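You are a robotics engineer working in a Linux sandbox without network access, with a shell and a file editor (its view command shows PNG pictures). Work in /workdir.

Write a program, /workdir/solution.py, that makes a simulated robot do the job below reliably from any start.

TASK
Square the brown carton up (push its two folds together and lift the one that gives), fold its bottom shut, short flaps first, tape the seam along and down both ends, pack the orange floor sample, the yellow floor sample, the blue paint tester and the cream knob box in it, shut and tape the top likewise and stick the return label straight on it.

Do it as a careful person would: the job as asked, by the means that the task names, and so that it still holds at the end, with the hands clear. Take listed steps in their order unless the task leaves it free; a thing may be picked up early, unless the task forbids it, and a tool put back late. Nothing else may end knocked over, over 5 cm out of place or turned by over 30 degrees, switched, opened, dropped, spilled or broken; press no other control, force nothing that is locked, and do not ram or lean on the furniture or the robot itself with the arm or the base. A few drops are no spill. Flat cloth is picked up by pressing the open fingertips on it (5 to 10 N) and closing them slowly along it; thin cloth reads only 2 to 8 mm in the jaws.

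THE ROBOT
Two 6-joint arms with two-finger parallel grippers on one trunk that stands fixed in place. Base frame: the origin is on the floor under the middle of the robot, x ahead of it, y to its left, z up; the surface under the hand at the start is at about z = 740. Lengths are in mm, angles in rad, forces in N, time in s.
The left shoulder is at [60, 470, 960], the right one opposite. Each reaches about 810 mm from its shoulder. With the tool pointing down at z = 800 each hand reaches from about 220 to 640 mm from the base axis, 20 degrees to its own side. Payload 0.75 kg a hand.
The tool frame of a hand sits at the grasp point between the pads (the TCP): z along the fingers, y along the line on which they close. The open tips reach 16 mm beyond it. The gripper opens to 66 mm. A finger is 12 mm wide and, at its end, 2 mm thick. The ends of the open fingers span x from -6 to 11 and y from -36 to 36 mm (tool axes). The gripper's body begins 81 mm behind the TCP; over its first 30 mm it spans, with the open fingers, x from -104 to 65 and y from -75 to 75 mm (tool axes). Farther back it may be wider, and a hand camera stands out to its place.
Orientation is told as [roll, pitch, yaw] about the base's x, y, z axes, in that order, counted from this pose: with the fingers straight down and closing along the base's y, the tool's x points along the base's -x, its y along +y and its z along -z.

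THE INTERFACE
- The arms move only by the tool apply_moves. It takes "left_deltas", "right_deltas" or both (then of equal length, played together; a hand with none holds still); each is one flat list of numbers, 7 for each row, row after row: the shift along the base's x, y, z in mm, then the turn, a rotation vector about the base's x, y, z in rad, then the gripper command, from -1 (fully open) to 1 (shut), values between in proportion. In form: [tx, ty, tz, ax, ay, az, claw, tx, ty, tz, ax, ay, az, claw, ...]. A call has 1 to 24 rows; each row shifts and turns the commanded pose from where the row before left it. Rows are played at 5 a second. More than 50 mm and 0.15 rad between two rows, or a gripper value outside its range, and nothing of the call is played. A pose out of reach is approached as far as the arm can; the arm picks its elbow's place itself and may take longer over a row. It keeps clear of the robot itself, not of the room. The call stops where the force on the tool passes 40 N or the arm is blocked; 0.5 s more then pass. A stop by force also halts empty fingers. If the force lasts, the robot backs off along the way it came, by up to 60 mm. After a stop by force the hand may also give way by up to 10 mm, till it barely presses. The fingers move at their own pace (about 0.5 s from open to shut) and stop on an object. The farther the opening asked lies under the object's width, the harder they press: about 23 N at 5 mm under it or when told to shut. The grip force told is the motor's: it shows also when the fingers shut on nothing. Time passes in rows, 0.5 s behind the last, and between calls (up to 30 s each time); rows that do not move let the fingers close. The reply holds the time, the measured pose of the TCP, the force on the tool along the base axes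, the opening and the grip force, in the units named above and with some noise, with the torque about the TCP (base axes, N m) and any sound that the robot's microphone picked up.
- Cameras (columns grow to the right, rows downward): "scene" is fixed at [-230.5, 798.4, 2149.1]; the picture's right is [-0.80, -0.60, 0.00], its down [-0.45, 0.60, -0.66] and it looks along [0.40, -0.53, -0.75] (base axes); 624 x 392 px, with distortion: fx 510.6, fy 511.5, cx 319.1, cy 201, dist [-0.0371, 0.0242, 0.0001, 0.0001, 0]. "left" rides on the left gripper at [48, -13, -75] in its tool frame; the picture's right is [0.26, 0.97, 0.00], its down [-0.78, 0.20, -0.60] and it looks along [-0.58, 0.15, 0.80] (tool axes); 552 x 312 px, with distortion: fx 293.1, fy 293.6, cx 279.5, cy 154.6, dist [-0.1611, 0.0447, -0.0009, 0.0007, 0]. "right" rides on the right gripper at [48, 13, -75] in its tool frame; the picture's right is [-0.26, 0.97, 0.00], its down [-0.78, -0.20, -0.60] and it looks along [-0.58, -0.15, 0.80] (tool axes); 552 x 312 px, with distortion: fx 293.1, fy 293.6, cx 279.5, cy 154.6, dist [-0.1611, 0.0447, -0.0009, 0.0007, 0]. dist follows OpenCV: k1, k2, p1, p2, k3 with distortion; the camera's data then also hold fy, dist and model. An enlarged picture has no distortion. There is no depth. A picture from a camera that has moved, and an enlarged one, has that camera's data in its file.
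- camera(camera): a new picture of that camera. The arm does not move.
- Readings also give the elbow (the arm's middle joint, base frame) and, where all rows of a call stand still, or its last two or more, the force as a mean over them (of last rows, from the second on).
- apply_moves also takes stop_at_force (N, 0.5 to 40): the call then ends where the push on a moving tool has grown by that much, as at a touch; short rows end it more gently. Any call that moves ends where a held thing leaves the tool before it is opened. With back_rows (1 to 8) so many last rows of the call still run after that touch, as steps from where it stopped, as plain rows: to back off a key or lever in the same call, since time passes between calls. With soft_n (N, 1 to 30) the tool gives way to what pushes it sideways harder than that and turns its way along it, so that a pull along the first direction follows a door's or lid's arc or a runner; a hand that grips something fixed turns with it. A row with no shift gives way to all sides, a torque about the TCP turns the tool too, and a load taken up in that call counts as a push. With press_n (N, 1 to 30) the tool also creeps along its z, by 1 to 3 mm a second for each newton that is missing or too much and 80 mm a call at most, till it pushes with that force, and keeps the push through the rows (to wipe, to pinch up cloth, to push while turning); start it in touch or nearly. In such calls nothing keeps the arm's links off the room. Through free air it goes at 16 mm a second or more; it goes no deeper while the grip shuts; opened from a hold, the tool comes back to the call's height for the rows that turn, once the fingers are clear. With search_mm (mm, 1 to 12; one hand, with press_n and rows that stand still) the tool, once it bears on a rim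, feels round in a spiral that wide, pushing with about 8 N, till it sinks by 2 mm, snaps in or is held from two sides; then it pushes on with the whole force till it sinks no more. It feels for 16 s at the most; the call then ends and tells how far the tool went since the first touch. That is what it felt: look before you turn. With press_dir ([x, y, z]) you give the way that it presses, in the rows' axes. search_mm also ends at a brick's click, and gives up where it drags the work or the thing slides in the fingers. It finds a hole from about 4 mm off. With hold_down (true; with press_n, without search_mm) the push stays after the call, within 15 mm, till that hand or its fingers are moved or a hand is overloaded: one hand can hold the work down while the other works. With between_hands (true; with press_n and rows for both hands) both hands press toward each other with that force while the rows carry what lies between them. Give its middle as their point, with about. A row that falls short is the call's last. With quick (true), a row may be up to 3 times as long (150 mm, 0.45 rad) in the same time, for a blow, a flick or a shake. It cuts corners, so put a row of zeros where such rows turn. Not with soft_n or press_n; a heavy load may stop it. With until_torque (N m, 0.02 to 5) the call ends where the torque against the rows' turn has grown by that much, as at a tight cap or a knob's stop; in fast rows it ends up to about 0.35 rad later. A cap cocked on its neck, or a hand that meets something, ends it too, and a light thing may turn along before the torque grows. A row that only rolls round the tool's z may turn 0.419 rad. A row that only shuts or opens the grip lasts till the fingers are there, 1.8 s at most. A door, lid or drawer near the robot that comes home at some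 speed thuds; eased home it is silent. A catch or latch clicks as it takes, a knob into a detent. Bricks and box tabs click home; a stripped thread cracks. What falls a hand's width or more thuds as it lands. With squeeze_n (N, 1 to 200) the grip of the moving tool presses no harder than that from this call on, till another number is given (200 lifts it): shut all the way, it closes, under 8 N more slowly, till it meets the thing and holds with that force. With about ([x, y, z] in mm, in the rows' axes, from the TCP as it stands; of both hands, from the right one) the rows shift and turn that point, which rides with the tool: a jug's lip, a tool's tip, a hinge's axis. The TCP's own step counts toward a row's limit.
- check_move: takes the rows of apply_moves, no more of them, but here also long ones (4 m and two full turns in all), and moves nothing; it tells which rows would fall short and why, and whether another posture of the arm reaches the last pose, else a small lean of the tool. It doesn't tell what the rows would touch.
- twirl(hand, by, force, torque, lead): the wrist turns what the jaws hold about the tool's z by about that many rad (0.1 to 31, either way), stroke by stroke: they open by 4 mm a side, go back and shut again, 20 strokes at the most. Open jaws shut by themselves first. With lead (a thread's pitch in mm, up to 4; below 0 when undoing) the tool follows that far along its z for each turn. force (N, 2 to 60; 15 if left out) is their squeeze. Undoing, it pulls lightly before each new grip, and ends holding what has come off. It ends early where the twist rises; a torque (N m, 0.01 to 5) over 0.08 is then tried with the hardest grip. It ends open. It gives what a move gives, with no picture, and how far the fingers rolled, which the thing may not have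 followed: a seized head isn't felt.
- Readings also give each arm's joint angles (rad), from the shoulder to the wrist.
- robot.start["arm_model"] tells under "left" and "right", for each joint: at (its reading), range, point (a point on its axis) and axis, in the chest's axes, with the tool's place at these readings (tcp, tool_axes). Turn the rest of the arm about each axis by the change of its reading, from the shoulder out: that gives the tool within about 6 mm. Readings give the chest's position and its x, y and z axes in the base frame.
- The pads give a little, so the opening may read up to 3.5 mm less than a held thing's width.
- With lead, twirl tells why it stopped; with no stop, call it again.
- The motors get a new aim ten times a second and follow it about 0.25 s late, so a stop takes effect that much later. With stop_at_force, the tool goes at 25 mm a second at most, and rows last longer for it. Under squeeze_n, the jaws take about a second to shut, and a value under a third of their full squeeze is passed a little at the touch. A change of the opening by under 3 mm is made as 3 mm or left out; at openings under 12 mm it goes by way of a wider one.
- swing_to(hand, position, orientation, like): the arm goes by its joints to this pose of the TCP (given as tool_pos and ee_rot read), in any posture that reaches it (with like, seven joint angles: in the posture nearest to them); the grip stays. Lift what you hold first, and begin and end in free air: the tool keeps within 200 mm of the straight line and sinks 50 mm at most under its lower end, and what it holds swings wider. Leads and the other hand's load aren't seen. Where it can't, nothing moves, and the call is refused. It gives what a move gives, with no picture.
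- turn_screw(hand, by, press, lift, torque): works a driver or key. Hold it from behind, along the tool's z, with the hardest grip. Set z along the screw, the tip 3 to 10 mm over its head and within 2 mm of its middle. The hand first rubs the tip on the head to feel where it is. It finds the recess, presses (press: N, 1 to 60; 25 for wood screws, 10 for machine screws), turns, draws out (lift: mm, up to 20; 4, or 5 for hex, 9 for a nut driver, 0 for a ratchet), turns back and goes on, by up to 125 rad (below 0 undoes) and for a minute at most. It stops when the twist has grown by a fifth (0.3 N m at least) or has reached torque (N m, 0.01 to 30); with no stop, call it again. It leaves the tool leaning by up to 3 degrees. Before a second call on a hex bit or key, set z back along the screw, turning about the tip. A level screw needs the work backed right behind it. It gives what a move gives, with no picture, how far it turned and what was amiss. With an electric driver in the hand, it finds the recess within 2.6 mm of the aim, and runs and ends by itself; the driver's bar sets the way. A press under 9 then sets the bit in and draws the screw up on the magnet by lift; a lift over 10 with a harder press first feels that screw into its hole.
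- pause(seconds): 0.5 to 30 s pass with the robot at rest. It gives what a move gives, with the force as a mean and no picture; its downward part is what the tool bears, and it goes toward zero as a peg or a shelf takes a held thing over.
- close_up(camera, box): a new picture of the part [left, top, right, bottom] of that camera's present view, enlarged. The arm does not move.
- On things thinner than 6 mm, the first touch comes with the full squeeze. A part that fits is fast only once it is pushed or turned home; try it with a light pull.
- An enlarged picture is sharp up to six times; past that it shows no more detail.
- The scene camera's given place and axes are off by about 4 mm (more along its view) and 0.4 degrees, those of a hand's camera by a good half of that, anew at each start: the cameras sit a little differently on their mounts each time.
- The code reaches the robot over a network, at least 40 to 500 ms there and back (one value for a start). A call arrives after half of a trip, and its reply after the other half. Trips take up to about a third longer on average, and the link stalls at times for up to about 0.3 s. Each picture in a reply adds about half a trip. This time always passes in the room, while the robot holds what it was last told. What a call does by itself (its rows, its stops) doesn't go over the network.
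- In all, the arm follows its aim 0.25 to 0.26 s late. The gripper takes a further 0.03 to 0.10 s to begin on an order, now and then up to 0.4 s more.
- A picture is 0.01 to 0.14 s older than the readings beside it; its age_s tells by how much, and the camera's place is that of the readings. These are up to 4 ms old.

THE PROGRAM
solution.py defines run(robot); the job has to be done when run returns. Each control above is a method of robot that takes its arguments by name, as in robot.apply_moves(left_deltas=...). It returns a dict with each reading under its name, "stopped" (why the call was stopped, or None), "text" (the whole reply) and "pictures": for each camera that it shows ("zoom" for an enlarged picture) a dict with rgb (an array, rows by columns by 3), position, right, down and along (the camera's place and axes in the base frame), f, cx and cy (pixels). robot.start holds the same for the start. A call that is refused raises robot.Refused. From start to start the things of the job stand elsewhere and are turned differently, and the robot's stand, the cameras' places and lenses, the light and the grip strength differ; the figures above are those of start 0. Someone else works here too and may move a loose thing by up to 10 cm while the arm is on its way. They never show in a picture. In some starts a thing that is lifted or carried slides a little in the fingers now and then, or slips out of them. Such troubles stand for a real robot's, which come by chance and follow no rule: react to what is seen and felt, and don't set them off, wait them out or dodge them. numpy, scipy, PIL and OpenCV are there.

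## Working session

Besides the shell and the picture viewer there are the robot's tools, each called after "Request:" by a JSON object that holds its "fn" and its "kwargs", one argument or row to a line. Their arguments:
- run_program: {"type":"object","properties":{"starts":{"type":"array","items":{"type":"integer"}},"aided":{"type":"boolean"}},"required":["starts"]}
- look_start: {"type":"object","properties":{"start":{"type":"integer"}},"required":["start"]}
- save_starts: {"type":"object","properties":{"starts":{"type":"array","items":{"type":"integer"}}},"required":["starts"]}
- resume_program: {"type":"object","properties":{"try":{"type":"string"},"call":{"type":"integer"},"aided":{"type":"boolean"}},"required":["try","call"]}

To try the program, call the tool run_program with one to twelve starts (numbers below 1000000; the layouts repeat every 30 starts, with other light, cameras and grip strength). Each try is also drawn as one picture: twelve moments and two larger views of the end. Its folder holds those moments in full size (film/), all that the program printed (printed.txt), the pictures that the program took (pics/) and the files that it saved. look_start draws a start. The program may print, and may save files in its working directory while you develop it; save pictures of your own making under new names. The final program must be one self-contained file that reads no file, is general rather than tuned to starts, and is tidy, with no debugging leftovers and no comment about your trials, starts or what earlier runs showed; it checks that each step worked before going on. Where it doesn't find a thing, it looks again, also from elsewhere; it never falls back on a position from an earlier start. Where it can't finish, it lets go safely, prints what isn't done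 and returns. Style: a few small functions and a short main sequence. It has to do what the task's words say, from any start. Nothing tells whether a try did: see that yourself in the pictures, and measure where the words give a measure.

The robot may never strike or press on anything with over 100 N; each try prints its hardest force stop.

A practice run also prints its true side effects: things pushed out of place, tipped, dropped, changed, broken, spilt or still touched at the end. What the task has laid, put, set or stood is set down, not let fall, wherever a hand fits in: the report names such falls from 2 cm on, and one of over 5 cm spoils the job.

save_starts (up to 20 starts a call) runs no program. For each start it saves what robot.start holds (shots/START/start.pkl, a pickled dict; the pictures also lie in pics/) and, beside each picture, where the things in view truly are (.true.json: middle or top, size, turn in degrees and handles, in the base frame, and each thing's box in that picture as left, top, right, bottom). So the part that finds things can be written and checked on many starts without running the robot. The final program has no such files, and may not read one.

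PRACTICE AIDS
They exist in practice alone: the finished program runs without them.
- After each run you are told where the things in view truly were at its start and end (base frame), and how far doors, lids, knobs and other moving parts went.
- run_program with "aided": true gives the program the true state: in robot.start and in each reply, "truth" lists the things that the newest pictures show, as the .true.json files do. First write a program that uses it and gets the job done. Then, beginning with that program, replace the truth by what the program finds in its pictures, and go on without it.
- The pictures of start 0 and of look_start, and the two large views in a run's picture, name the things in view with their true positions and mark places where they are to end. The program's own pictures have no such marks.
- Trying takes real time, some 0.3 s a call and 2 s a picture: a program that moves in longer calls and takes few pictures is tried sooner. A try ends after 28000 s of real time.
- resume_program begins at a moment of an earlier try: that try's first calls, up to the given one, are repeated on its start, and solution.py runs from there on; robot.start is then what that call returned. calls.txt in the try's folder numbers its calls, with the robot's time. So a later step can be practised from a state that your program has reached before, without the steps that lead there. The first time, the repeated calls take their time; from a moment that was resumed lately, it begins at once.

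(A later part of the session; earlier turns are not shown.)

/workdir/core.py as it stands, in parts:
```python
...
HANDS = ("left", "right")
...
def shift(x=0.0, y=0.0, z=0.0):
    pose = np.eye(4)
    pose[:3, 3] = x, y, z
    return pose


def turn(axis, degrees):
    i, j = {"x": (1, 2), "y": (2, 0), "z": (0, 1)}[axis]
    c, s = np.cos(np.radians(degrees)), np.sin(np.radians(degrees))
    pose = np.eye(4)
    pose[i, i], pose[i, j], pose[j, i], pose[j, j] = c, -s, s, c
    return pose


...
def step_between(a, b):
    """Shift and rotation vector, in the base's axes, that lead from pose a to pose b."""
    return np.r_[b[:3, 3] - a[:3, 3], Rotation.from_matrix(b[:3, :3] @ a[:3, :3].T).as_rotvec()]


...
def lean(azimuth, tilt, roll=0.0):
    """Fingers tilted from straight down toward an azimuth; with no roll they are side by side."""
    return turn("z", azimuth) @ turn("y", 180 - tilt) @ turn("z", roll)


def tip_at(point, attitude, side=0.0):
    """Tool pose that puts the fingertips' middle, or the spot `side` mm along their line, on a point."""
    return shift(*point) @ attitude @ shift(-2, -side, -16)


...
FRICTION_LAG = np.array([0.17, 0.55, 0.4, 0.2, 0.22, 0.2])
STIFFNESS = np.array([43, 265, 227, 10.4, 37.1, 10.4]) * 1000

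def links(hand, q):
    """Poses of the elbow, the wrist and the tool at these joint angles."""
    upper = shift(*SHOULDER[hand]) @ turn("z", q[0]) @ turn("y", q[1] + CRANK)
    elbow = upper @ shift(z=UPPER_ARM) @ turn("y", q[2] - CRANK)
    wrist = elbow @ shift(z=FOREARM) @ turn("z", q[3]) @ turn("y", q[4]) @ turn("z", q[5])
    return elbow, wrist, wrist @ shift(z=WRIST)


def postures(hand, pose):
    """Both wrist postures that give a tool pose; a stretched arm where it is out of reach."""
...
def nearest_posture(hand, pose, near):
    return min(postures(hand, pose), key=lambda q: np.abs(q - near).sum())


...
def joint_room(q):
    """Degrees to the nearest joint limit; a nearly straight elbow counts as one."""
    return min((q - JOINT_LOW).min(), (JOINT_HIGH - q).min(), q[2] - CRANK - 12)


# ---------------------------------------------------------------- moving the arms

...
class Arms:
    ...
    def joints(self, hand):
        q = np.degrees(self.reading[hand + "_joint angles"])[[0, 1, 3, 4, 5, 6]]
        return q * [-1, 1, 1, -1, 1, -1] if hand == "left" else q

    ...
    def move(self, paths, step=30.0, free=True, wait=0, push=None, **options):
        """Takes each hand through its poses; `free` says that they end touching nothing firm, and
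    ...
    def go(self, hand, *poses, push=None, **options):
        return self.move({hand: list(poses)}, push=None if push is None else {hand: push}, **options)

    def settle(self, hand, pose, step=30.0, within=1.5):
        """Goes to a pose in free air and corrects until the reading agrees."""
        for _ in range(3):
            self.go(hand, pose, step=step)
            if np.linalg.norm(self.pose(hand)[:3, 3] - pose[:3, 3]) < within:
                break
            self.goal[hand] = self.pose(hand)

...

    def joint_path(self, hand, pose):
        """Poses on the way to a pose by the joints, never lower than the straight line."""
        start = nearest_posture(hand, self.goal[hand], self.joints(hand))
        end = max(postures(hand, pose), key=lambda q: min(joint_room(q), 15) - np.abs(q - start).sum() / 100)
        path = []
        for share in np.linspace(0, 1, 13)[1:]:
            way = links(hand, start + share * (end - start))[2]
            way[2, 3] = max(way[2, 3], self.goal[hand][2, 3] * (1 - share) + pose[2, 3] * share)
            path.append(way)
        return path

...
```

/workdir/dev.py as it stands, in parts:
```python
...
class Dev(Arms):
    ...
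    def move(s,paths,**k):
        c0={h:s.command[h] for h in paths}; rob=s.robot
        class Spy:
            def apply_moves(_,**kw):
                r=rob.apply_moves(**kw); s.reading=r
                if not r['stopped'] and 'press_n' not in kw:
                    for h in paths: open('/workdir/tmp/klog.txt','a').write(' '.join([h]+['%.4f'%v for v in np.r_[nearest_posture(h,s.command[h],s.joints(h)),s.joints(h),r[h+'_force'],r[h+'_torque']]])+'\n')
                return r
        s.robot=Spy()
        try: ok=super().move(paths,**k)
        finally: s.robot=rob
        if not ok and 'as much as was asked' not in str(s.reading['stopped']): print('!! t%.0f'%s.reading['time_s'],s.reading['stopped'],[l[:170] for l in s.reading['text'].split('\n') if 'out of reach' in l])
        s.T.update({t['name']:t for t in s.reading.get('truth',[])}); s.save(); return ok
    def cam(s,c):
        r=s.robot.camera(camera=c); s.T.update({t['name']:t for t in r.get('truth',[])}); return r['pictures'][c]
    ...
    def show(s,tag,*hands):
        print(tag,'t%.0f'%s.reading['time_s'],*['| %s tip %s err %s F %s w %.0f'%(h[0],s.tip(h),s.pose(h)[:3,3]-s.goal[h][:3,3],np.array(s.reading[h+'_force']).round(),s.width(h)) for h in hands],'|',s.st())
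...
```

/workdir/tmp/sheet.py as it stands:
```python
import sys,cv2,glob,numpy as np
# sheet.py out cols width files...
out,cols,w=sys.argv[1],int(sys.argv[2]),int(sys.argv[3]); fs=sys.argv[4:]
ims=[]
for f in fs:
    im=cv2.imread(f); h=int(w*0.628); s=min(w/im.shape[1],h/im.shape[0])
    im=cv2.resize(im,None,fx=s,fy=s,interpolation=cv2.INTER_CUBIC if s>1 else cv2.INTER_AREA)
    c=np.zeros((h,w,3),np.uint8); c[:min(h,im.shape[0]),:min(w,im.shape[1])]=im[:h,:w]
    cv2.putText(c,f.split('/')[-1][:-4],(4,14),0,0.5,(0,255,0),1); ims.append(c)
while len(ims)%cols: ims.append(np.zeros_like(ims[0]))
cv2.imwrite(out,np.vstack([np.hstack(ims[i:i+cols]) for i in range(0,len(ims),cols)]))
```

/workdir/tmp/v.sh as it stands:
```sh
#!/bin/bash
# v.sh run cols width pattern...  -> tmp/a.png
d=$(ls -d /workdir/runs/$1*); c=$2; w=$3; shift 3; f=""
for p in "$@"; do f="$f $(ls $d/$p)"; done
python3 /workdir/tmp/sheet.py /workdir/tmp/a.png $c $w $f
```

```bash
cd /workdir; python3 - <<'E'
s=open('core.py').read()
a=s.index('    def joint_path(self')
s=s[:a]+'''    def joint_path(self, hand, end):
        """Poses on the way to a posture by the joints, never lower than the straight line."""
        start = nearest_posture(hand, self.goal[hand], self.joints(hand))
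        heights = self.goal[hand][2, 3], links(hand, end)[2][2, 3]
        path = []
        for share in np.linspace(0, 1, 13)[1:]:
            way = links(hand, start + share * (end - start))[2]
            way[2, 3] = max(way[2, 3], np.interp(share, (0, 1), heights))
            path.append(way)
        return path

    def swing(self, hand, q):
        pose = links(hand, q)[2]
        like = np.radians(q * [-1, 1, 1, -1, 1, -1] if hand == "left" else q)
        self.reading = self.robot.swing_to(
            hand=hand, position=pose[:3, 3].tolist(), like=np.insert(like, 2, 0).tolist(),
            orientation=Rotation.from_matrix((pose @ turn("y", 180))[:3, :3]).as_euler("xyz").tolist())
        self.goal[hand], self.command[hand], self.lead[hand] = pose, self.pose(hand), np.zeros(6)

    def travel(self, targets, **options):
        """Goes by the joints to the first of a hand's poses, in the posture that suits them all."""
        paths = {}
        for h, poses in targets.items():
            now = self.joints(h)
            end = max(postures(h, poses[0]), key=lambda q: min(path_room(h, q, poses), 15) - np.abs(q - now).sum() / 100)
            if end[4] * now[4] < 0:
                self.swing(h, end)
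            paths[h] = self.joint_path(h, end)
        return self.move(paths, **options)
'''
s=s.replace('''# ---------------------------------------------------------------- moving the arms''','''def path_room(hand, q, poses):
    """The least joint room along a path that is begun in the posture q."""
    room = np.inf
    for pose in poses:
        q = q + (nearest_posture(hand, pose, q) - q + 180) % 360 - 180
        room = min(room, joint_room(q))
    return room


# ---------------------------------------------------------------- moving the arms''').replace("12)\n\n\n\ndef","12)\n\n\ndef")
s=s.replace("key=lambda q: np.abs(q - near).sum())","key=lambda q: np.abs((q - near + 180) % 360 - 180).sum())")
open('core.py','w').write(s)
E
cat > solution.py <<'E'
import sys
sys.path.insert(0,'/workdir')
from dev import *
SG={'left':1,'right':-1}
def run(robot):
    a=Dev(robot)
    def Cs(s): return shift(469*(1-s)+410*s,67*(1-s)-20*s,823+s*47+45*np.sin(np.pi*s)**0.6)@turn('y',90*s)
    H=lambda h,C,d=0: C@tip_at([-10,SG[h]*(113+d),22],turn('y',-45)@lean(-90*SG[h],55))
    a.opening={'left':66,'right':66}
    a.go('left',shift(y=20,z=100)@a.goal['left']); a.go('right',shift(y=-100,z=40)@a.goal['right'])
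    S=np.linspace(0,1,13)
    a.travel({h:[shift(z=110)@H(h,Cs(0),70)]+[H(h,Cs(s)) for s in S] for h in HANDS}); print(a.joints('left'),a.joints('right'))
    a.move({h:[H(h,Cs(0),50),H(h,Cs(0),12)] for h in HANDS}); a.move({h:[H(h,Cs(0),8)] for h in HANDS}); a.show('near',*HANDS)
    P={h:[0,-8*SG[h],0] for h in HANDS}
    a.move({h:[H(h,Cs(0),0)] for h in HANDS},step=3,free=False); a.move({h:[H(h,Cs(0),0)] for h in HANDS},push=P,free=False); a.show('squeeze',*HANDS)
    for part in (S[1:3],S[3:8],S[8:]):
        a.move({h:[H(h,Cs(s)) for s in part] for h in HANDS},step=12,free=False); a.show(part[-1],*HANDS)
    a.move({h:[shift(z=-4)@H(h,Cs(1))] for h in HANDS},step=2,free=False); a.show('down',*HANDS)
    a.move({h:[shift(z=-4)@H(h,Cs(1))] for h in HANDS},push={h:[0,0,0] for h in HANDS},free=False)
    a.move({h:[H(h,Cs(1),50)] for h in HANDS},step=10); a.show('free',*HANDS); a.cam('scene')
E
```

```text
(no output)
```

Request:
{"fn": "resume_program", "kwargs": {
  "try": "034_start20",
  "call": 51,
  "aided": true
}}

```text
start 20: the program ran to its end; ended at 126 s after 16 calls; force stops 1, the hardest at 46 N; side effects: sample carton back is still touched; picture: runs/035_start20/film.png
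truly, at the start (base frame, mm): brown carton middle [428.0, 70.0, 742.0], turned -90.0 degrees; orange floor sample middle [304.0, 298.0, 750.0], turned 29.0 degrees; brown carton inside top [383.0, 70.0, 823.0], turned -90.0 degrees; yellow floor sample middle [416.0, 275.0, 750.0], turned -92.0 degrees; blue paint tester middle [637.0, 248.0, 760.0], turned 18.0 degrees; cream knob box middle [484.0, 366.0, 759.0], turned -83.0 degrees; return label middle [648.0, -200.0, 815.0], turned -90.0 degrees; brown carton back bottom flap middle [337.0, -90.0, 751.0], turned to 0.0 degrees (shut 90.0, open 0.0); brown carton front bottom flap middle [337.0, 70.0, 742.0], turned to 0.0 degrees (shut 90.0, open 0.0); brown carton back wall middle [428.0, -90.0, 751.0], turned to 178.0 degrees (shut 90.0, open 0.0); brown carton left bottom flap middle [341.0, 100.0, 748.0], turned to 0.0 degrees (shut 90.0, open 0.0); brown carton left wall middle [428.0, 100.0, 748.0], turned to 2.0 degrees (shut 90.0, open 0.0); brown carton left top flap middle [515.0, 100.0, 748.0], turned to 0.0 degrees (shut 90.0, open 0.0); brown carton back top flap middle [519.0, -90.0, 751.0], turned to 0.0 degrees (shut 90.0, open 0.0); brown carton front top flap middle [519.0, 70.0, 742.0], turned to 0.0 degrees (shut 90.0, open 0.0); red tape gun middle [452.0, -318.0, 769.0], turned 5.0 degrees
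truly, at the end (base frame, mm): brown carton middle [439.0, -15.0, 743.0], turned -91.0 degrees; orange floor sample middle [304.0, 298.0, 750.0], turned 29.0 degrees; brown carton inside top [395.0, -15.0, 825.0], turned -91.0 degrees; yellow floor sample middle [416.0, 275.0, 750.0], turned -92.0 degrees; blue paint tester middle [637.0, 248.0, 760.0], turned 18.0 degrees; cream knob box middle [484.0, 366.0, 759.0], turned -83.0 degrees; return label middle [648.0, -200.0, 815.0], turned -90.0 degrees; brown carton back wall middle [438.0, -139.0, 848.0], turned to 140.4 degrees (shut 90.0, open 0.0); brown carton right wall middle [437.0, -188.0, 793.0], turned to 39.6 degrees (shut 90.0, open 0.0); brown carton back bottom flap middle [355.0, -139.0, 872.0], turned to -36.0 degrees (shut 90.0, open 0.0); brown carton back top flap middle [529.0, -140.0, 847.0], turned to 0.0 degrees (shut 90.0, open 0.0); brown carton right top flap middle [525.0, -189.0, 793.0], turned to 0.5 degrees (shut 90.0, open 0.0); brown carton right bottom flap middle [350.0, -189.0, 791.0], turned to -3.2 degrees (shut 90.0, open 0.0); brown carton left wall middle [440.0, 34.0, 798.0], turned to 39.6 degrees (shut 90.0, open 0.0); red tape gun middle [452.0, -318.0, 769.0], turned 5.0 degrees; brown carton left top flap middle [527.0, 33.0, 798.0], turned to -0.2 degrees (shut 90.0, open 0.0)
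truly, parts that move: brown carton back bottom flap turns from 90 (shut) to 0 (open) degrees: 0 at the start, -36.5 to 0 on the way, -36 at the end; brown carton front bottom flap turns from 90 (shut) to 0 (open) degrees: 0 at the start, -0.1 to 0.3 on the way, 0.1 at the end; brown carton back wall turns from 90 (shut) to 0 (open) degrees: 178 at the start, 45 to 178 on the way, 140.4 at the end; brown carton left bottom flap turns from 90 (shut) to 0 (open) degrees: 0 at the start, -2.9 to 0 on the way, -2.9 at the end; brown carton left wall turns from 90 (shut) to 0 (open) degrees: 2 at the start, 2 to 135 on the way, 39.6 at the end; brown carton left top flap turns from 90 (shut) to 0 (open) degrees: 0 at the start, -0.2 to 0 on the way, -0.2 at the end; brown carton back top flap turns from 90 (shut) to 0 (open) degrees: 0 at the start, -0.1 to 0 on the way, 0 at the end; brown carton front top flap turns from 90 (shut) to 0 (open) degrees: 0 at the start, 0 to 0 on the way, 0 at the end
!! t100 None ['right hand out of reach, approached as far as the arm can: row 1 (row 1: joint 6 at its end (1 is at the shoulder); short by 14.0 mm and 0.017 rad)']
[ -8.1   7.3 126.4  85.5 -49.4  -1.4] [ 29.6  14.1 116.  -71.5 -33.    2.3]
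near t111 | l tip [459.  188.3 843.3] err [ 0.   0.2 -1.6] F [-3.  3.  2.] w 66 | r tip [459.8 -56.1 841. ] err [ 0.7 -1.9 -3.8] F [-3. -2.  0.] w 66 | [469.0, 64.0, 742.0] -90.0 0 bbf:-36 lbf:-3 lw:92 rbf:-4 rw:92
squeeze t114 | l tip [458.6 180.1 846. ] err [-0.3  0.1  1. ] F [-3. 15.  2.] w 66 | r tip [458.3 -45.1 847.6] err [-0.7  0.8  2.6] F [ -2. -18.   2.] w 66 | [470.0, 66.0, 742.0] -91.0 0 bbf:-36 lbf:-3 lw:92 rbf:-4 rw:92
0.16666666666666666 t115 | l tip [433.9 138.  887.9] err [-20.5 -27.    3.2] F [-0.  1. -5.] w 66 | r tip [426.3 -29.9 891.3] err [-28.   30.    6.6] F [ 0. -0. -4.] w 66 | [454.0, 33.0, 798.0] -98.0 31 bbf:-36 lbf:-3 lw:133 rbf:-4 rw:133
0.5833333333333333 t118 | l tip [425.4  93.4 928.6] err [-20.1 -35.4  12.2] F [-6.  3.  0.] w 66 | r tip [423.4 -59.4 933.6] err [-22.1  36.8  17.1] F [-6. -3.  1.] w 66 | [444.0, -40.0, 742.0] -89.0 0 bbf:-36 lbf:-3 lw:93 rbf:-4 rw:93
1.0 t121 | l tip [424.3  64.6 897.2] err [ -7.8 -27.9  16.5] F [-2.  4.  3.] w 66 | r tip [433.1 -96.  940.9] err [ 0.4 35.9 59.8] F [-9. -8. 29.] w 63 | [444.0, -40.0, 743.0] -89.0 1 bbf:-36 lbf:-3 lw:85 rbf:-4 rw:85
down t122 | l tip [424.   64.7 891.3] err [ -8.  -27.9  14.6] F [-3.  6.  3.] w 66 | r tip [436.5 -96.2 940.1] err [ 3.5 35.7 63.1] F [-4. -8. 32.] w 63 | [444.0, -40.0, 744.0] -89.0 3 bbf:-36 lbf:-3 lw:85 rbf:-4 rw:85
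!! t123 stopped in row 4 (right hand): the force on the tool passed its limit at 46 N (the readings are from after the stop); the commanded pose is now the measured one []
free t126 | l tip [430.8 141.7 877.8] err [-1.1 -1.3 -2.3] F [ 7. -3. -4.] w 66 | r tip [ 431.6 -183.2  879.9] err [-0.4 -0.2 -0.1] F [ 0. -0.  2.] w 66 | [439.0, -15.0, 744.0] -91.0 1 bbf:-36 lw:40 rbf:-3 rw:40
```

```bash
cd /workdir; ls runs/035_start20/film; tail -18 runs/035_start20/calls.txt; python3 - <<'E'
import cv2,glob,numpy as np
fs=sorted(glob.glob('/workdir/runs/035_start20/film/*.png'))[4:10]
ims=[]
for f in fs:
    im=cv2.imread(f); H,W=im.shape[:2]; im=cv2.resize(im[int(H*.15):int(H*.8),int(W*.35):int(W*.85)],(520,424)); cv2.putText(im,f[-11:],(5,20),0,.6,(0,255,0),2); ims.append(im)
cv2.imwrite('/workdir/tmp/a.png',np.vstack([np.hstack(ims[:3]),np.hstack(ims[3:])]))
E
```

```text
00_70s.png
01_78s.png
02_88s.png
03_88s.png
04_94s.png
05_99s.png
06_106s.png
07_112s.png
08_121s.png
09_121s.png
10_126s.png
11_126s.png
50 95.9 s apply_moves
51 97.9 s apply_moves
52 99.3 s apply_moves
53 100.1 s apply_moves
54 102.6 s swing_to
55 105.6 s swing_to
56 108.6 s apply_moves
57 110.3 s apply_moves
58 111.1 s apply_moves
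59 112.3 s apply_moves
60 113.7 s apply_moves
61 115.2 s apply_moves
62 117.8 s apply_moves
63 120.6 s apply_moves
64 121.8 s apply_moves
65 123.1 s apply_moves
66 125.7 s apply_moves
67 125.8 s camera
```

View /workdir/tmp/a.png

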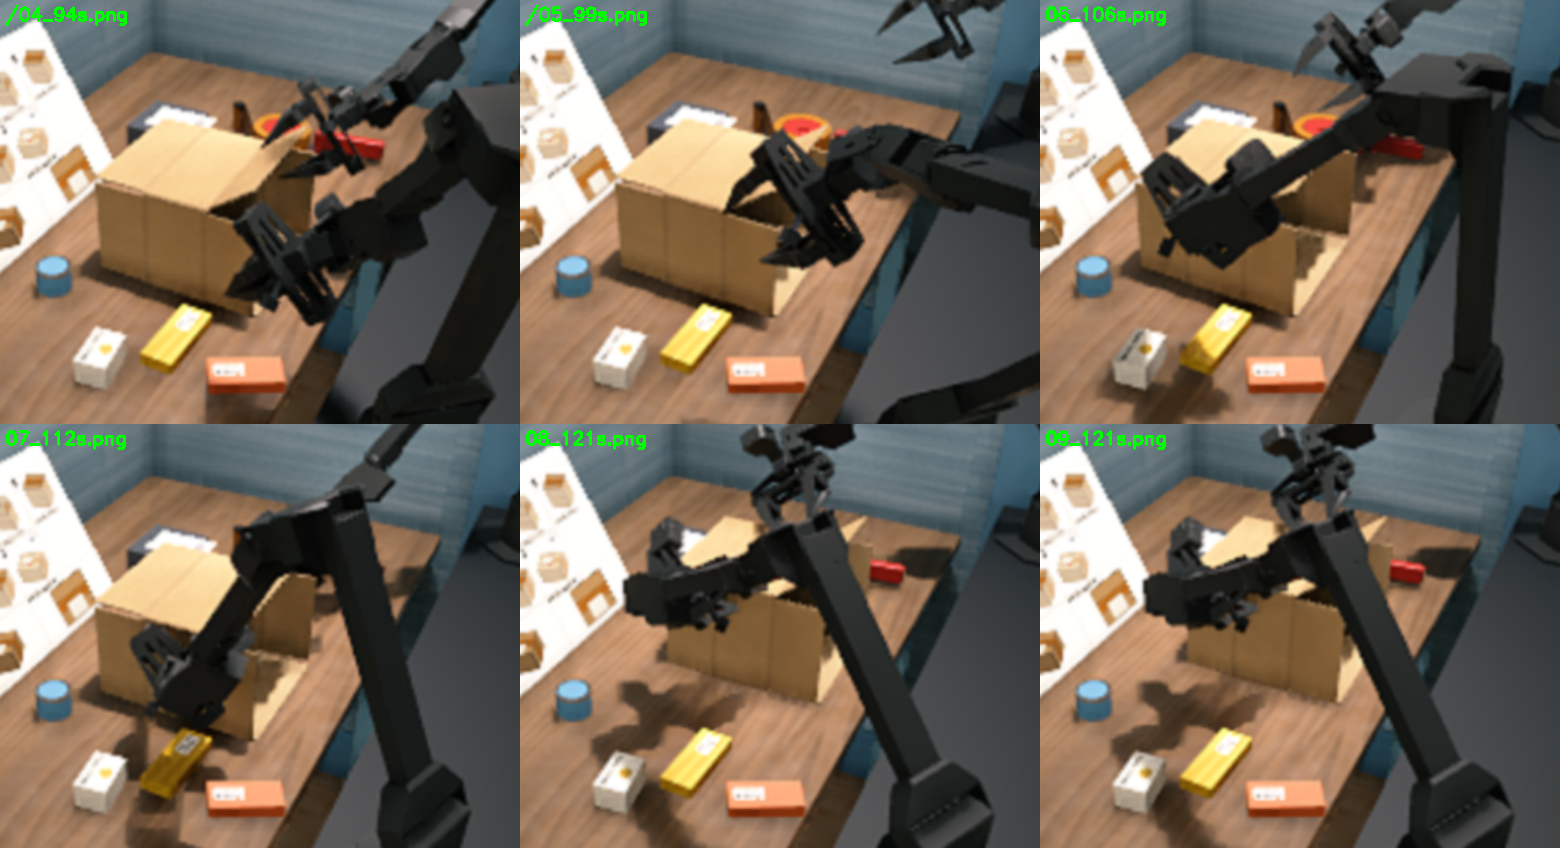

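```bash
cd /workdir; cat > tmp/c2.py <<'E'
import sys; sys.path.insert(0,'/workdir')
from dev import *
def jac(h,q):
    T=links(h,q)[2]; return np.column_stack([step_between(T,links(h,q+0.01*np.eye(6)[i])[2])/np.radians(0.01) for i in range(6)])
D=[];TQ=[]
for l in open('tmp/klog.txt'):
    h,*v=l.split(); v=np.array(v,float); d=(v[:6]-v[6:12]+180)%360-180; J=jac(h,v[6:12])
    t=-J.T@np.r_[v[12:15]/1000,v[15:18]]; D.append(d); TQ.append(t)
D=np.array(D);TQ=np.array(TQ); np.set_printoptions(precision=2)
for i in range(6):
    A=np.c_[np.radians(D[:,i]),np.ones(len(D))]; k,b=np.linalg.lstsq(A,TQ[:,i],rcond=None)[0]; print(i,k.round(1),b.round(2),'res',(A@[k,b]-TQ[:,i]).std().round(3),'range',TQ[:,i].min().round(2),TQ[:,i].max().round(2))
for d,t in list(zip(D,TQ))[-22:]: print(d,t)
E
python3 tmp/c2.py
```

```text
0 6.2 -0.11 res 1.609 range -5.57 6.28
1 28.1 1.07 res 3.504 range -3.25 15.95
2 6.6 -0.19 res 2.163 range -3.36 7.26
3 0.3 -0.16 res 0.64 range -2.53 0.53
4 0.7 0.25 res 1.091 range -1.92 3.12
5 0.1 0.03 res 0.121 range -0.17 0.46
[-0.32 -0.16 -0.94 -0.05  0.25 -0.34] [-0.06 -0.94 -1.3   0.19 -0.1  -0.05]
[-20.61 -17.77   3.37  48.98  -0.29 -60.63] [-0.8  -0.32  1.49  0.1   0.78 -0.06]
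[-0.06 -0.2   0.07 -0.23  0.27 -0.15] [ 0.68  0.07 -0.97 -0.4   0.27 -0.05]
[ 0.27 -0.4   0.5   1.1   0.37 -1.06] [-0.37  0.55 -0.77  0.19  0.25 -0.  ]
[-0.55  0.28 -0.4  -0.24  0.62 -0.44] [ 0.65  0.86 -0.79 -0.47  0.65 -0.05]
[ 0.28  0.06 -0.54 -0.31  0.93  0.52] [-0.29  1.26 -0.4   0.2   0.48  0.06]
[-0.07  0.4  -0.4  -0.15 -0.06  0.38] [ 0.02  0.33 -0.91 -0.34  0.3  -0.05]
[ 0.23  0.33 -0.45 -0.21 -0.13  0.51] [-0.4  -0.13 -0.87  0.2   0.09  0.01]
[-0.18  0.65 -0.37 -0.08  0.06  0.36] [ 0.62  0.33 -1.17 -0.46  0.33 -0.03]
[ 0.34  0.88 -0.48  0.38  0.1   0.28] [ 0.42  0.4  -0.97  0.18  0.04  0.06]
[-4.54  0.58 -0.5   0.87 -1.05  0.76] [-5.57 -0.2  -2.35  0.53 -1.42  0.13]
[ 4.48  0.64 -0.78 -0.59 -0.9  -0.3 ] [ 6.28 -0.3  -3.36 -0.6  -1.46 -0.15]
[-0.65 -0.74 -0.89  1.14 -0.12 -1.07] [-0.26 -2.2  -1.56 -0.37 -0.51  0.04]
[-0.03 -0.55 -0.39 -0.57 -0.71  0.31] [ 0.31 -2.49 -1.58  0.32 -0.67 -0.01]
[ 0.1   0.93 -0.44 -0.73 -1.25  1.3 ] [ 0.88  0.04 -1.6  -0.5   0.92 -0.01]
[-0.49  1.15 -0.39  0.03 -1.28 -0.76] [-1.3   0.27 -1.48  0.32  1.09 -0.06]
[-1.33  1.15 -0.3  -1.03 -1.07  1.45] [-0.6   1.25 -0.18 -0.04  0.74  0.05]
[ 0.7   5.06  0.36 -1.75 -0.76  0.52] [ 0.1  14.74  5.65 -2.02  3.12  0.34]
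[-1.33  0.91 -0.1  -1.13 -0.58  2.18] [-1.14  1.28 -0.49 -0.37  1.1   0.09]
[ 0.93  5.35  0.68 -1.74 -0.6   1.17] [ 1.51 15.95  7.26 -2.53  2.65  0.46]
[ 0.26 -0.92  0.18  0.75 -0.24 -0.2 ] [-1.29 -1.16  1.29  0.41 -1.92  0.01]
[-0.1   0.5   0.14 -0.48 -0.26  0.57] [ 0.43  1.06  0.61 -0.4   0.06  0.01]
```

```bash
cd /workdir; cat > solution.py <<'E'
import sys
sys.path.insert(0,'/workdir')
from dev import *
def jac(h,q):
    T=links(h,q)[2]; return np.column_stack([step_between(T,links(h,q+0.01*np.eye(6)[i])[2])/np.radians(0.01) for i in range(6)])
def run(robot):
    a=Dev(robot); np.set_printoptions(precision=2)
    for h,p,att in(('left',[420,90,760],lean(-70,35,20)),('right',[400,-60,760],lean(60,35,-20))):
        a.opening[h]=50; a.travel({h:[tip_at(np.add(p,[0,0,70]),att)]}); a.settle(h,tip_at(np.add(p,[0,0,10]),att))
        a.go(h,tip_at(np.add(p,[0,0,-8]),att),step=3,free=False); P=a.pose(h); D=[];TQ=[]
        for f in([0,0,-4],[0,0,-10],[0,0,-16],[3,0,-14],[0,3,-14],[-3,0,-14],[0,-3,-14],[0,0,-8],[0,0,-2]):
            a.go(h,P,push=f,free=False,wait=3); J=jac(h,a.joints(h)); r=a.reading
            D.append(np.linalg.solve(J,step_between(a.pose(h),a.command[h]))); TQ.append(-J.T@np.r_[np.array(r[h+'_force'])/1000,r[h+'_torque']])
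            print(f,r[h+'_force'],a.pose(h)[:3,3]-P[:3,3])
        D=np.array(D);TQ=np.array(TQ)
        for i in range(6):
            A=np.c_[D[:,i],np.ones(len(D))]; k,b=np.linalg.lstsq(A,TQ[:,i],rcond=None)[0]; print(i,k.round(1),b.round(2),'res',(A@[k,b]-TQ[:,i]).std().round(3),'range',TQ[:,i].min().round(2),TQ[:,i].max().round(2))
        a.go(h,shift(0,150 if h=='left' else -100,200)@P,push=[0,0,0])
E
```

```text
(no output)
```

Request:
{"fn": "run_program", "kwargs": {
  "starts": [20],
  "aided": true
}}

```text
start 20: the program ran to its end; ended at 53 s after 28 calls; force stops 0; side effects: none; picture: runs/036_start20/film.png
truly, at the start (base frame, mm): brown carton middle [428.0, 70.0, 742.0], turned -90.0 degrees; orange floor sample middle [304.0, 298.0, 750.0], turned 29.0 degrees; brown carton inside top [383.0, 70.0, 823.0], turned -90.0 degrees; yellow floor sample middle [416.0, 275.0, 750.0], turned -92.0 degrees; blue paint tester middle [637.0, 248.0, 760.0], turned 18.0 degrees; cream knob box middle [484.0, 366.0, 759.0], turned -83.0 degrees; return label middle [648.0, -200.0, 815.0], turned -90.0 degrees; brown carton back bottom flap middle [337.0, -90.0, 751.0], turned to 0.0 degrees (shut 90.0, open 0.0); brown carton front bottom flap middle [337.0, 70.0, 742.0], turned to 0.0 degrees (shut 90.0, open 0.0); brown carton back wall middle [428.0, -90.0, 751.0], turned to 178.0 degrees (shut 90.0, open 0.0); brown carton left bottom flap middle [341.0, 100.0, 748.0], turned to 0.0 degrees (shut 90.0, open 0.0); brown carton left wall middle [428.0, 100.0, 748.0], turned to 2.0 degrees (shut 90.0, open 0.0); brown carton left top flap middle [515.0, 100.0, 748.0], turned to 0.0 degrees (shut 90.0, open 0.0); brown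 carton back top flap middle [519.0, -90.0, 751.0], turned to 0.0 degrees (shut 90.0, open 0.0); brown carton front top flap middle [519.0, 70.0, 742.0], turned to 0.0 degrees (shut 90.0, open 0.0); red tape gun middle [452.0, -318.0, 769.0], turned 5.0 degrees
truly, at the end (base frame, mm): brown carton middle [426.0, 65.0, 742.0], turned -90.0 degrees; orange floor sample middle [304.0, 298.0, 750.0], turned 29.0 degrees; brown carton inside top [382.0, 65.0, 823.0], turned -90.0 degrees; yellow floor sample middle [416.0, 275.0, 750.0], turned -92.0 degrees; blue paint tester middle [637.0, 248.0, 760.0], turned 18.0 degrees; cream knob box middle [484.0, 366.0, 759.0], turned -83.0 degrees; return label middle [648.0, -200.0, 815.0], turned -90.0 degrees; brown carton back wall middle [427.0, -95.0, 751.0], turned to 178.0 degrees (shut 90.0, open 0.0); brown carton back bottom flap middle [336.0, -95.0, 751.0], turned to 0.3 degrees (shut 90.0, open 0.0); brown carton back top flap middle [518.0, -95.0, 751.0], turned to 0.0 degrees (shut 90.0, open 0.0); red tape gun middle [452.0, -318.0, 769.0], turned 5.0 degrees; brown carton left wall middle [426.0, 95.0, 748.0], turned to 2.0 degrees (shut 90.0, open 0.0); brown carton left bottom flap middle [339.0, 95.0, 748.0], turned to 0.0 degrees (shut 90.0, open 0.0); brown carton left top flap middle [514.0, 95.0, 748.0], turned to 0.0 degrees (shut 90.0, open 0.0); brown carton front bottom flap middle [335.0, 65.0, 742.0], turned to 0.1 degrees (shut 90.0, open 0.0); brown carton front top flap middle [518.0, 65.0, 742.0], turned to -0.0 degrees (shut 90.0, open 0.0)
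truly, parts that move: brown carton back bottom flap turns from 90 (shut) to 0 (open) degrees: 0 at the start, 0 to 0.3 on the way, 0.3 at the end; brown carton front bottom flap turns from 90 (shut) to 0 (open) degrees: 0 at the start, 0 to 0.1 on the way, 0.1 at the end; brown carton back wall turns from 90 (shut) to 0 (open) degrees: 178 at the start, 178 to 178 on the way, 178 at the end; brown carton left bottom flap turns from 90 (shut) to 0 (open) degrees: 0 at the start, 0 to 0 on the way, 0 at the end; brown carton left wall turns from 90 (shut) to 0 (open) degrees: 2 at the start, 2 to 2 on the way, 2 at the end; brown carton left top flap turns from 90 (shut) to 0 (open) degrees: 0 at the start, 0 to 0 on the way, 0 at the end; brown carton back top flap turns from 90 (shut) to 0 (open) degrees: 0 at the start, 0 to 0 on the way, 0 at the end; brown carton front top flap turns from 90 (shut) to 0 (open) degrees: 0 at the start, 0 to 0 on the way, -0 at the end
[0, 0, -4] [-3.6, 2.4, 5.1] [ 0.2 -0.2  0.2]
[0, 0, -10] [1.0, -1.3, 6.3] [ 0.5 -0.5  0.3]
[0, 0, -16] [3.7, -3.1, 10.3] [-0.2 -0.6  0.2]
[3, 0, -14] [-2.2, -2.4, 10.6] [ 0.2 -0.1  0.3]
[0, 3, -14] [-1.2, -5.1, 11.3] [0.1 1.1 0.3]
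[-3, 0, -14] [3.8, 0.6, 11.6] [-1.4  0.9  0.3]
[0, -3, -14] [1.4, 3.3, 9.7] [-1.4  0.4  0.6]
[0, 0, -8] [-1.4, 2.3, 5.4] [-1.1  0.   0.6]
[0, 0, -2] [-1.9, 1.1, 0.2] [ 0.  -0.9  1.3]
0 66.8 0.03 res 0.293 range -1.82 1.98
1 225.5 0.93 res 0.664 range -0.23 6.44
2 248.9 0.47 res 0.46 range -0.73 4.74
3 18.7 0.11 res 0.251 range -0.12 0.99
4 80.1 -0.34 res 0.148 range -0.88 0.81
5 6.3 0.11 res 0.103 range -0.04 0.38
[0, 0, -4] [2.2, 2.4, -0.3] [-2.  -2.7  0.4]
[0, 0, -10] [3.9, 4.5, 2.3] [-2.4 -3.6 -0.2]
[0, 0, -16] [3.0, 3.1, 9.8] [-3.3 -4.5 -0.5]
[3, 0, -14] [-4.5, 1.3, 12.1] [-2.9 -5.1 -0.3]
[0, 3, -14] [4.6, -1.4, 9.1] [-3.8 -4.6 -0.4]
[-3, 0, -14] [6.4, 0.8, 8.7] [-5.8 -4.2 -0.6]
[0, -3, -14] [-0.7, 2.7, 12.6] [-5.3 -5.3 -0.5]
[0, 0, -8] [-3.0, -3.3, 5.9] [-5.3 -4.4  0. ]
[0, 0, -2] [-1.3, -0.9, 0.4] [-4.2 -3.9  1. ]
0 82.8 0.26 res 0.201 range -2.31 2.47
1 261.8 -1.93 res 0.526 range -0.07 6.61
2 237.1 1.54 res 0.56 range -0.48 4.7
3 7.5 -0.17 res 0.107 range -0.53 -0.03
4 99.5 -0.02 res 0.236 range -0.91 1.58
5 -1.4 -0.15 res 0.067 range -0.25 -0.04
```

```bash
cd /workdir; sed -i 's/STIFFNESS = np.array(\[43, 265, 227, 10.4, 37.1, 10.4\])/STIFFNESS = np.array([78, 250, 240, 30, 85, 20])/' core.py
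python3 - <<'E'
import re
d=open('/workdir/dev.py').read()
a=d.index("        c0={h:"); b=d.index("        if not ok and")
d=d[:a]+"        ok=super().move(paths,**k)\n"+d[b:]
open('/workdir/dev.py','w').write(d)
E
cat > solution.py <<'E'
import sys
sys.path.insert(0,'/workdir')
from dev import *
SG={'left':1,'right':-1}
def run(robot):
    a=Dev(robot)
    def Cs(s): return shift(469*(1-s)+410*s,67*(1-s)-20*s,823+s*47+45*np.sin(np.pi*s)**0.6)@turn('y',90*s)
    H=lambda h,C,d=0: C@tip_at([-10,SG[h]*(113+d),22],turn('y',-45)@lean(-90*SG[h],55))
    P={h:[0,-6*SG[h],0] for h in HANDS}
    a.move({h:[H(h,Cs(0),0)] for h in HANDS},step=3,free=False); a.move({h:[H(h,Cs(0),0)] for h in HANDS},push=P,free=False); a.show('squeeze',*HANDS)
    for z in (5,10,15,20,30,45):
        a.move({h:[shift(z=z)@H(h,Cs(0))] for h in HANDS},step=3,free=False); a.show(z,*HANDS)
    a.cam('left'); a.cam('right')
E
```

```text
(no output)
```

Request:
{"fn": "resume_program", "kwargs": {
  "try": "035_start20",
  "call": 58,
  "aided": true
}}

```text
start 20: the program ran to its end; ended at 121 s after 10 calls; force stops 0; side effects: sample carton right is still touched; sample carton left is still touched; picture: runs/037_start20/film.png
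truly, at the start (base frame, mm): brown carton middle [428.0, 70.0, 742.0], turned -90.0 degrees; orange floor sample middle [304.0, 298.0, 750.0], turned 29.0 degrees; brown carton inside top [383.0, 70.0, 823.0], turned -90.0 degrees; yellow floor sample middle [416.0, 275.0, 750.0], turned -92.0 degrees; blue paint tester middle [637.0, 248.0, 760.0], turned 18.0 degrees; cream knob box middle [484.0, 366.0, 759.0], turned -83.0 degrees; return label middle [648.0, -200.0, 815.0], turned -90.0 degrees; brown carton back bottom flap middle [337.0, -90.0, 751.0], turned to 0.0 degrees (shut 90.0, open 0.0); brown carton front bottom flap middle [337.0, 70.0, 742.0], turned to 0.0 degrees (shut 90.0, open 0.0); brown carton back wall middle [428.0, -90.0, 751.0], turned to 178.0 degrees (shut 90.0, open 0.0); brown carton left bottom flap middle [341.0, 100.0, 748.0], turned to 0.0 degrees (shut 90.0, open 0.0); brown carton left wall middle [428.0, 100.0, 748.0], turned to 2.0 degrees (shut 90.0, open 0.0); brown carton left top flap middle [515.0, 100.0, 748.0], turned to 0.0 degrees (shut 90.0, open 0.0); brown carton back top flap middle [519.0, -90.0, 751.0], turned to 0.0 degrees (shut 90.0, open 0.0); brown carton front top flap middle [519.0, 70.0, 742.0], turned to 0.0 degrees (shut 90.0, open 0.0); red tape gun middle [452.0, -318.0, 769.0], turned 5.0 degrees
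truly, at the end (base frame, mm): orange floor sample middle [304.0, 298.0, 750.0], turned 29.0 degrees; yellow floor sample middle [416.0, 275.0, 750.0], turned -92.0 degrees; blue paint tester middle [637.0, 248.0, 760.0], turned 18.0 degrees; cream knob box middle [484.0, 366.0, 759.0], turned -83.0 degrees; return label middle [648.0, -200.0, 815.0], turned -90.0 degrees; brown carton right wall middle [468.0, -44.0, 824.0], turned to 91.8 degrees (shut 90.0, open 0.0); brown carton left wall middle [469.0, 179.0, 824.0], turned to 91.8 degrees (shut 90.0, open 0.0); brown carton right bottom flap middle [381.0, -47.0, 824.0], turned to -4.0 degrees (shut 90.0, open 0.0); brown carton left bottom flap middle [381.0, 182.0, 824.0], turned to -2.9 degrees (shut 90.0, open 0.0); brown carton left top flap middle [556.0, 179.0, 824.0], turned to -0.2 degrees (shut 90.0, open 0.0); brown carton right top flap middle [556.0, -44.0, 824.0], turned to 0.5 degrees (shut 90.0, open 0.0); brown carton back wall middle [468.0, 70.0, 905.0], turned to 88.2 degrees (shut 90.0, open 0.0); brown carton back bottom flap middle [385.0, 70.0, 929.0], turned to -36.4 degrees (shut 90.0, open 0.0); brown carton back top flap middle [560.0, 70.0, 905.0], turned to -0.1 degrees (shut 90.0, open 0.0); brown carton front bottom flap middle [377.0, 65.0, 742.0], turned to 0.3 degrees (shut 90.0, open 0.0); red tape gun middle [452.0, -318.0, 769.0], turned 5.0 degrees
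truly, parts that move: brown carton back bottom flap turns from 90 (shut) to 0 (open) degrees: 0 at the start, -36.4 to 0 on the way, -36.4 at the end; brown carton front bottom flap turns from 90 (shut) to 0 (open) degrees: 0 at the start, 0 to 0.3 on the way, 0.3 at the end; brown carton back wall turns from 90 (shut) to 0 (open) degrees: 178 at the start, 87.4 to 178 on the way, 88.2 at the end; brown carton left bottom flap turns from 90 (shut) to 0 (open) degrees: 0 at the start, -2.9 to 0 on the way, -2.9 at the end; brown carton left wall turns from 90 (shut) to 0 (open) degrees: 2 at the start, 2 to 92.6 on the way, 91.8 at the end; brown carton left top flap turns from 90 (shut) to 0 (open) degrees: 0 at the start, -0.2 to 0 on the way, -0.2 at the end; brown carton back top flap turns from 90 (shut) to 0 (open) degrees: 0 at the start, -0.1 to 0 on the way, -0.1 at the end; brown carton front top flap turns from 90 (shut) to 0 (open) degrees: 0 at the start, 0 to 0 on the way, 0 at the end
squeeze t114 | l tip [460.9 180.3 845.9] err [1.7 0.2 0.9] F [-2.  7.  2.] w 66 | r tip [459.2 -45.4 847.6] err [0.1 0.6 2.6] F [ -2. -10.   3.] w 66 | [469.0, 66.0, 742.0] -91.0 0 bbf:-36 lbf:-3 lw:92 rbf:-4 rw:92
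5 t114 | l tip [460.  180.3 849.5] err [ 0.9  0.3 -0.5] F [ 2.  6. -5.] w 66 | r tip [458.7 -45.6 850. ] err [-0.3  0.4  0.1] F [ 2. -6. -4.] w 66 | [469.0, 66.0, 742.0] -91.0 0 bbf:-36 lbf:-3 lw:92 rbf:-4 rw:92
10 t115 | l tip [461.6 181.  856.1] err [2.5 0.9 1.1] F [ 4.  5. -5.] w 66 | r tip [458.9 -44.9 855.1] err [-0.1  1.1  0.1] F [ 3. -3. -5.] w 66 | [469.0, 66.0, 742.0] -91.0 0 bbf:-36 lbf:-3 lw:93 rbf:-4 rw:93
15 t116 | l tip [461.4 180.8 860.4] err [2.2 0.7 0.4] F [ 4.  4. -6.] w 66 | r tip [459.1 -45.1 860.3] err [0.1 0.9 0.4] F [ 4. -2. -4.] w 66 | [469.0, 66.0, 742.0] -91.0 0 bbf:-36 lbf:-3 lw:92 rbf:-4 rw:92
20 t117 | l tip [460.9 181.  865.9] err [1.7 0.9 0.9] F [ 5.  5. -5.] w 66 | r tip [459.  -45.  865.5] err [0.  1.  0.6] F [ 4. -2. -4.] w 66 | [469.0, 66.0, 742.0] -91.0 0 bbf:-36 lbf:-3 lw:92 rbf:-4 rw:92
30 t119 | l tip [460.5 180.9 875.7] err [1.4 0.8 0.7] F [ 4.  5. -5.] w 66 | r tip [458.5 -45.2 874.8] err [-0.5  0.8 -0.1] F [ 5. -3. -4.] w 66 | [469.0, 65.0, 742.0] -91.0 0 bbf:-36 lbf:-3 lw:92 rbf:-4 rw:92
45 t120 | l tip [457.2 179.1 889. ] err [-1.8 -1.  -0.9] F [ 0.  6. -5.] w 66 | r tip [457.4 -45.6 887.3] err [-1.6  0.5 -2.5] F [ 1. -5. -4.] w 66 | [468.0, 65.0, 742.0] -90.0 0 bbf:-36 lbf:-3 lw:92 rbf:-4 rw:92
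```

```bash
cd /workdir; ls runs/037_start20/pics | tail; bash tmp/v.sh 037 2 700 'pics/07*left.png' 'pics/07*right.png' 'film/11*'
```

```text
092_left.json
092_left.png
093_right.json
093_right.pngls: cannot access '/workdir/runs/037_start20/pics/07*left.png': No such file or directory
ls: cannot access '/workdir/runs/037_start20/pics/07*right.png': No such file or directory
```

View /workdir/tmp/a.png

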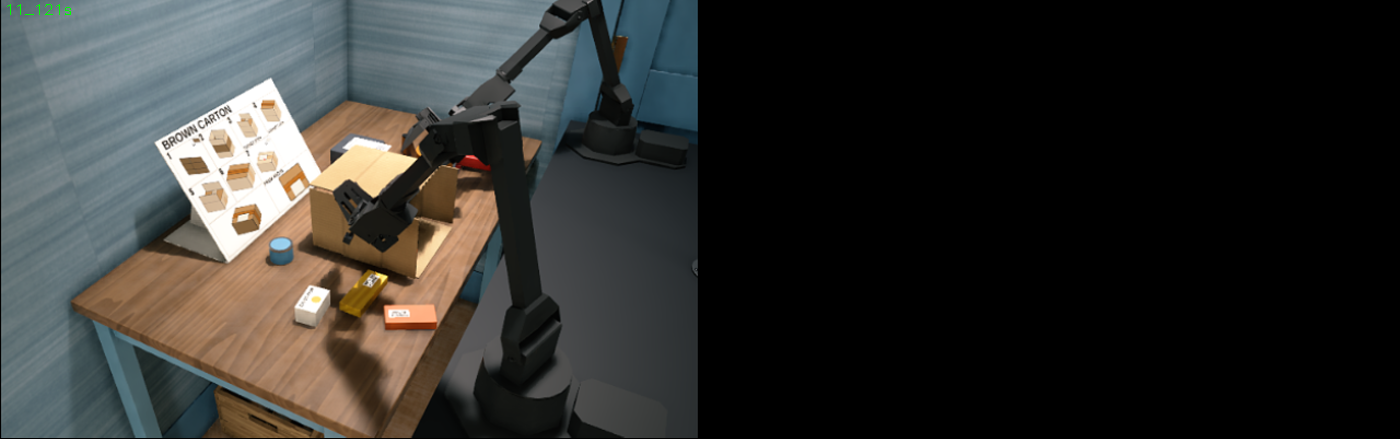

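```bash
cd /workdir; bash tmp/v.sh 037 2 600 'pics/09*left.png' 'pics/09*right.png'; cat > solution.py <<'E'
import sys
sys.path.insert(0,'/workdir')
from dev import *
SG={'left':1,'right':-1}
def run(robot):
    a=Dev(robot)
    def Cs(s): return shift(469*(1-s)+410*s,67*(1-s)-20*s,823+s*47+45*np.sin(np.pi*s)**0.6)@turn('y',90*s)
    H=lambda h,C,d=0: C@tip_at([-10,SG[h]*(113+d),22],turn('y',-45)@lean(-90*SG[h],55))
    a.move({h:[H(h,Cs(0),0)] for h in HANDS},step=3,free=False)
    for N in (9,12,15,20):
        P={h:[0,-N*SG[h],0] for h in HANDS}
        a.move({h:[shift(z=-10)@H(h,Cs(0),0)] for h in HANDS},step=3,push={h:[0,0,0] for h in HANDS},free=False)
        a.move({h:[shift(z=-10)@H(h,Cs(0),0)] for h in HANDS},push=P,free=False)
        for z in (0,8):
            a.move({h:[shift(z=z)@H(h,Cs(0))] for h in HANDS},step=3,free=False); a.show((N,z),*HANDS)
E
```

```text
(no output)
```

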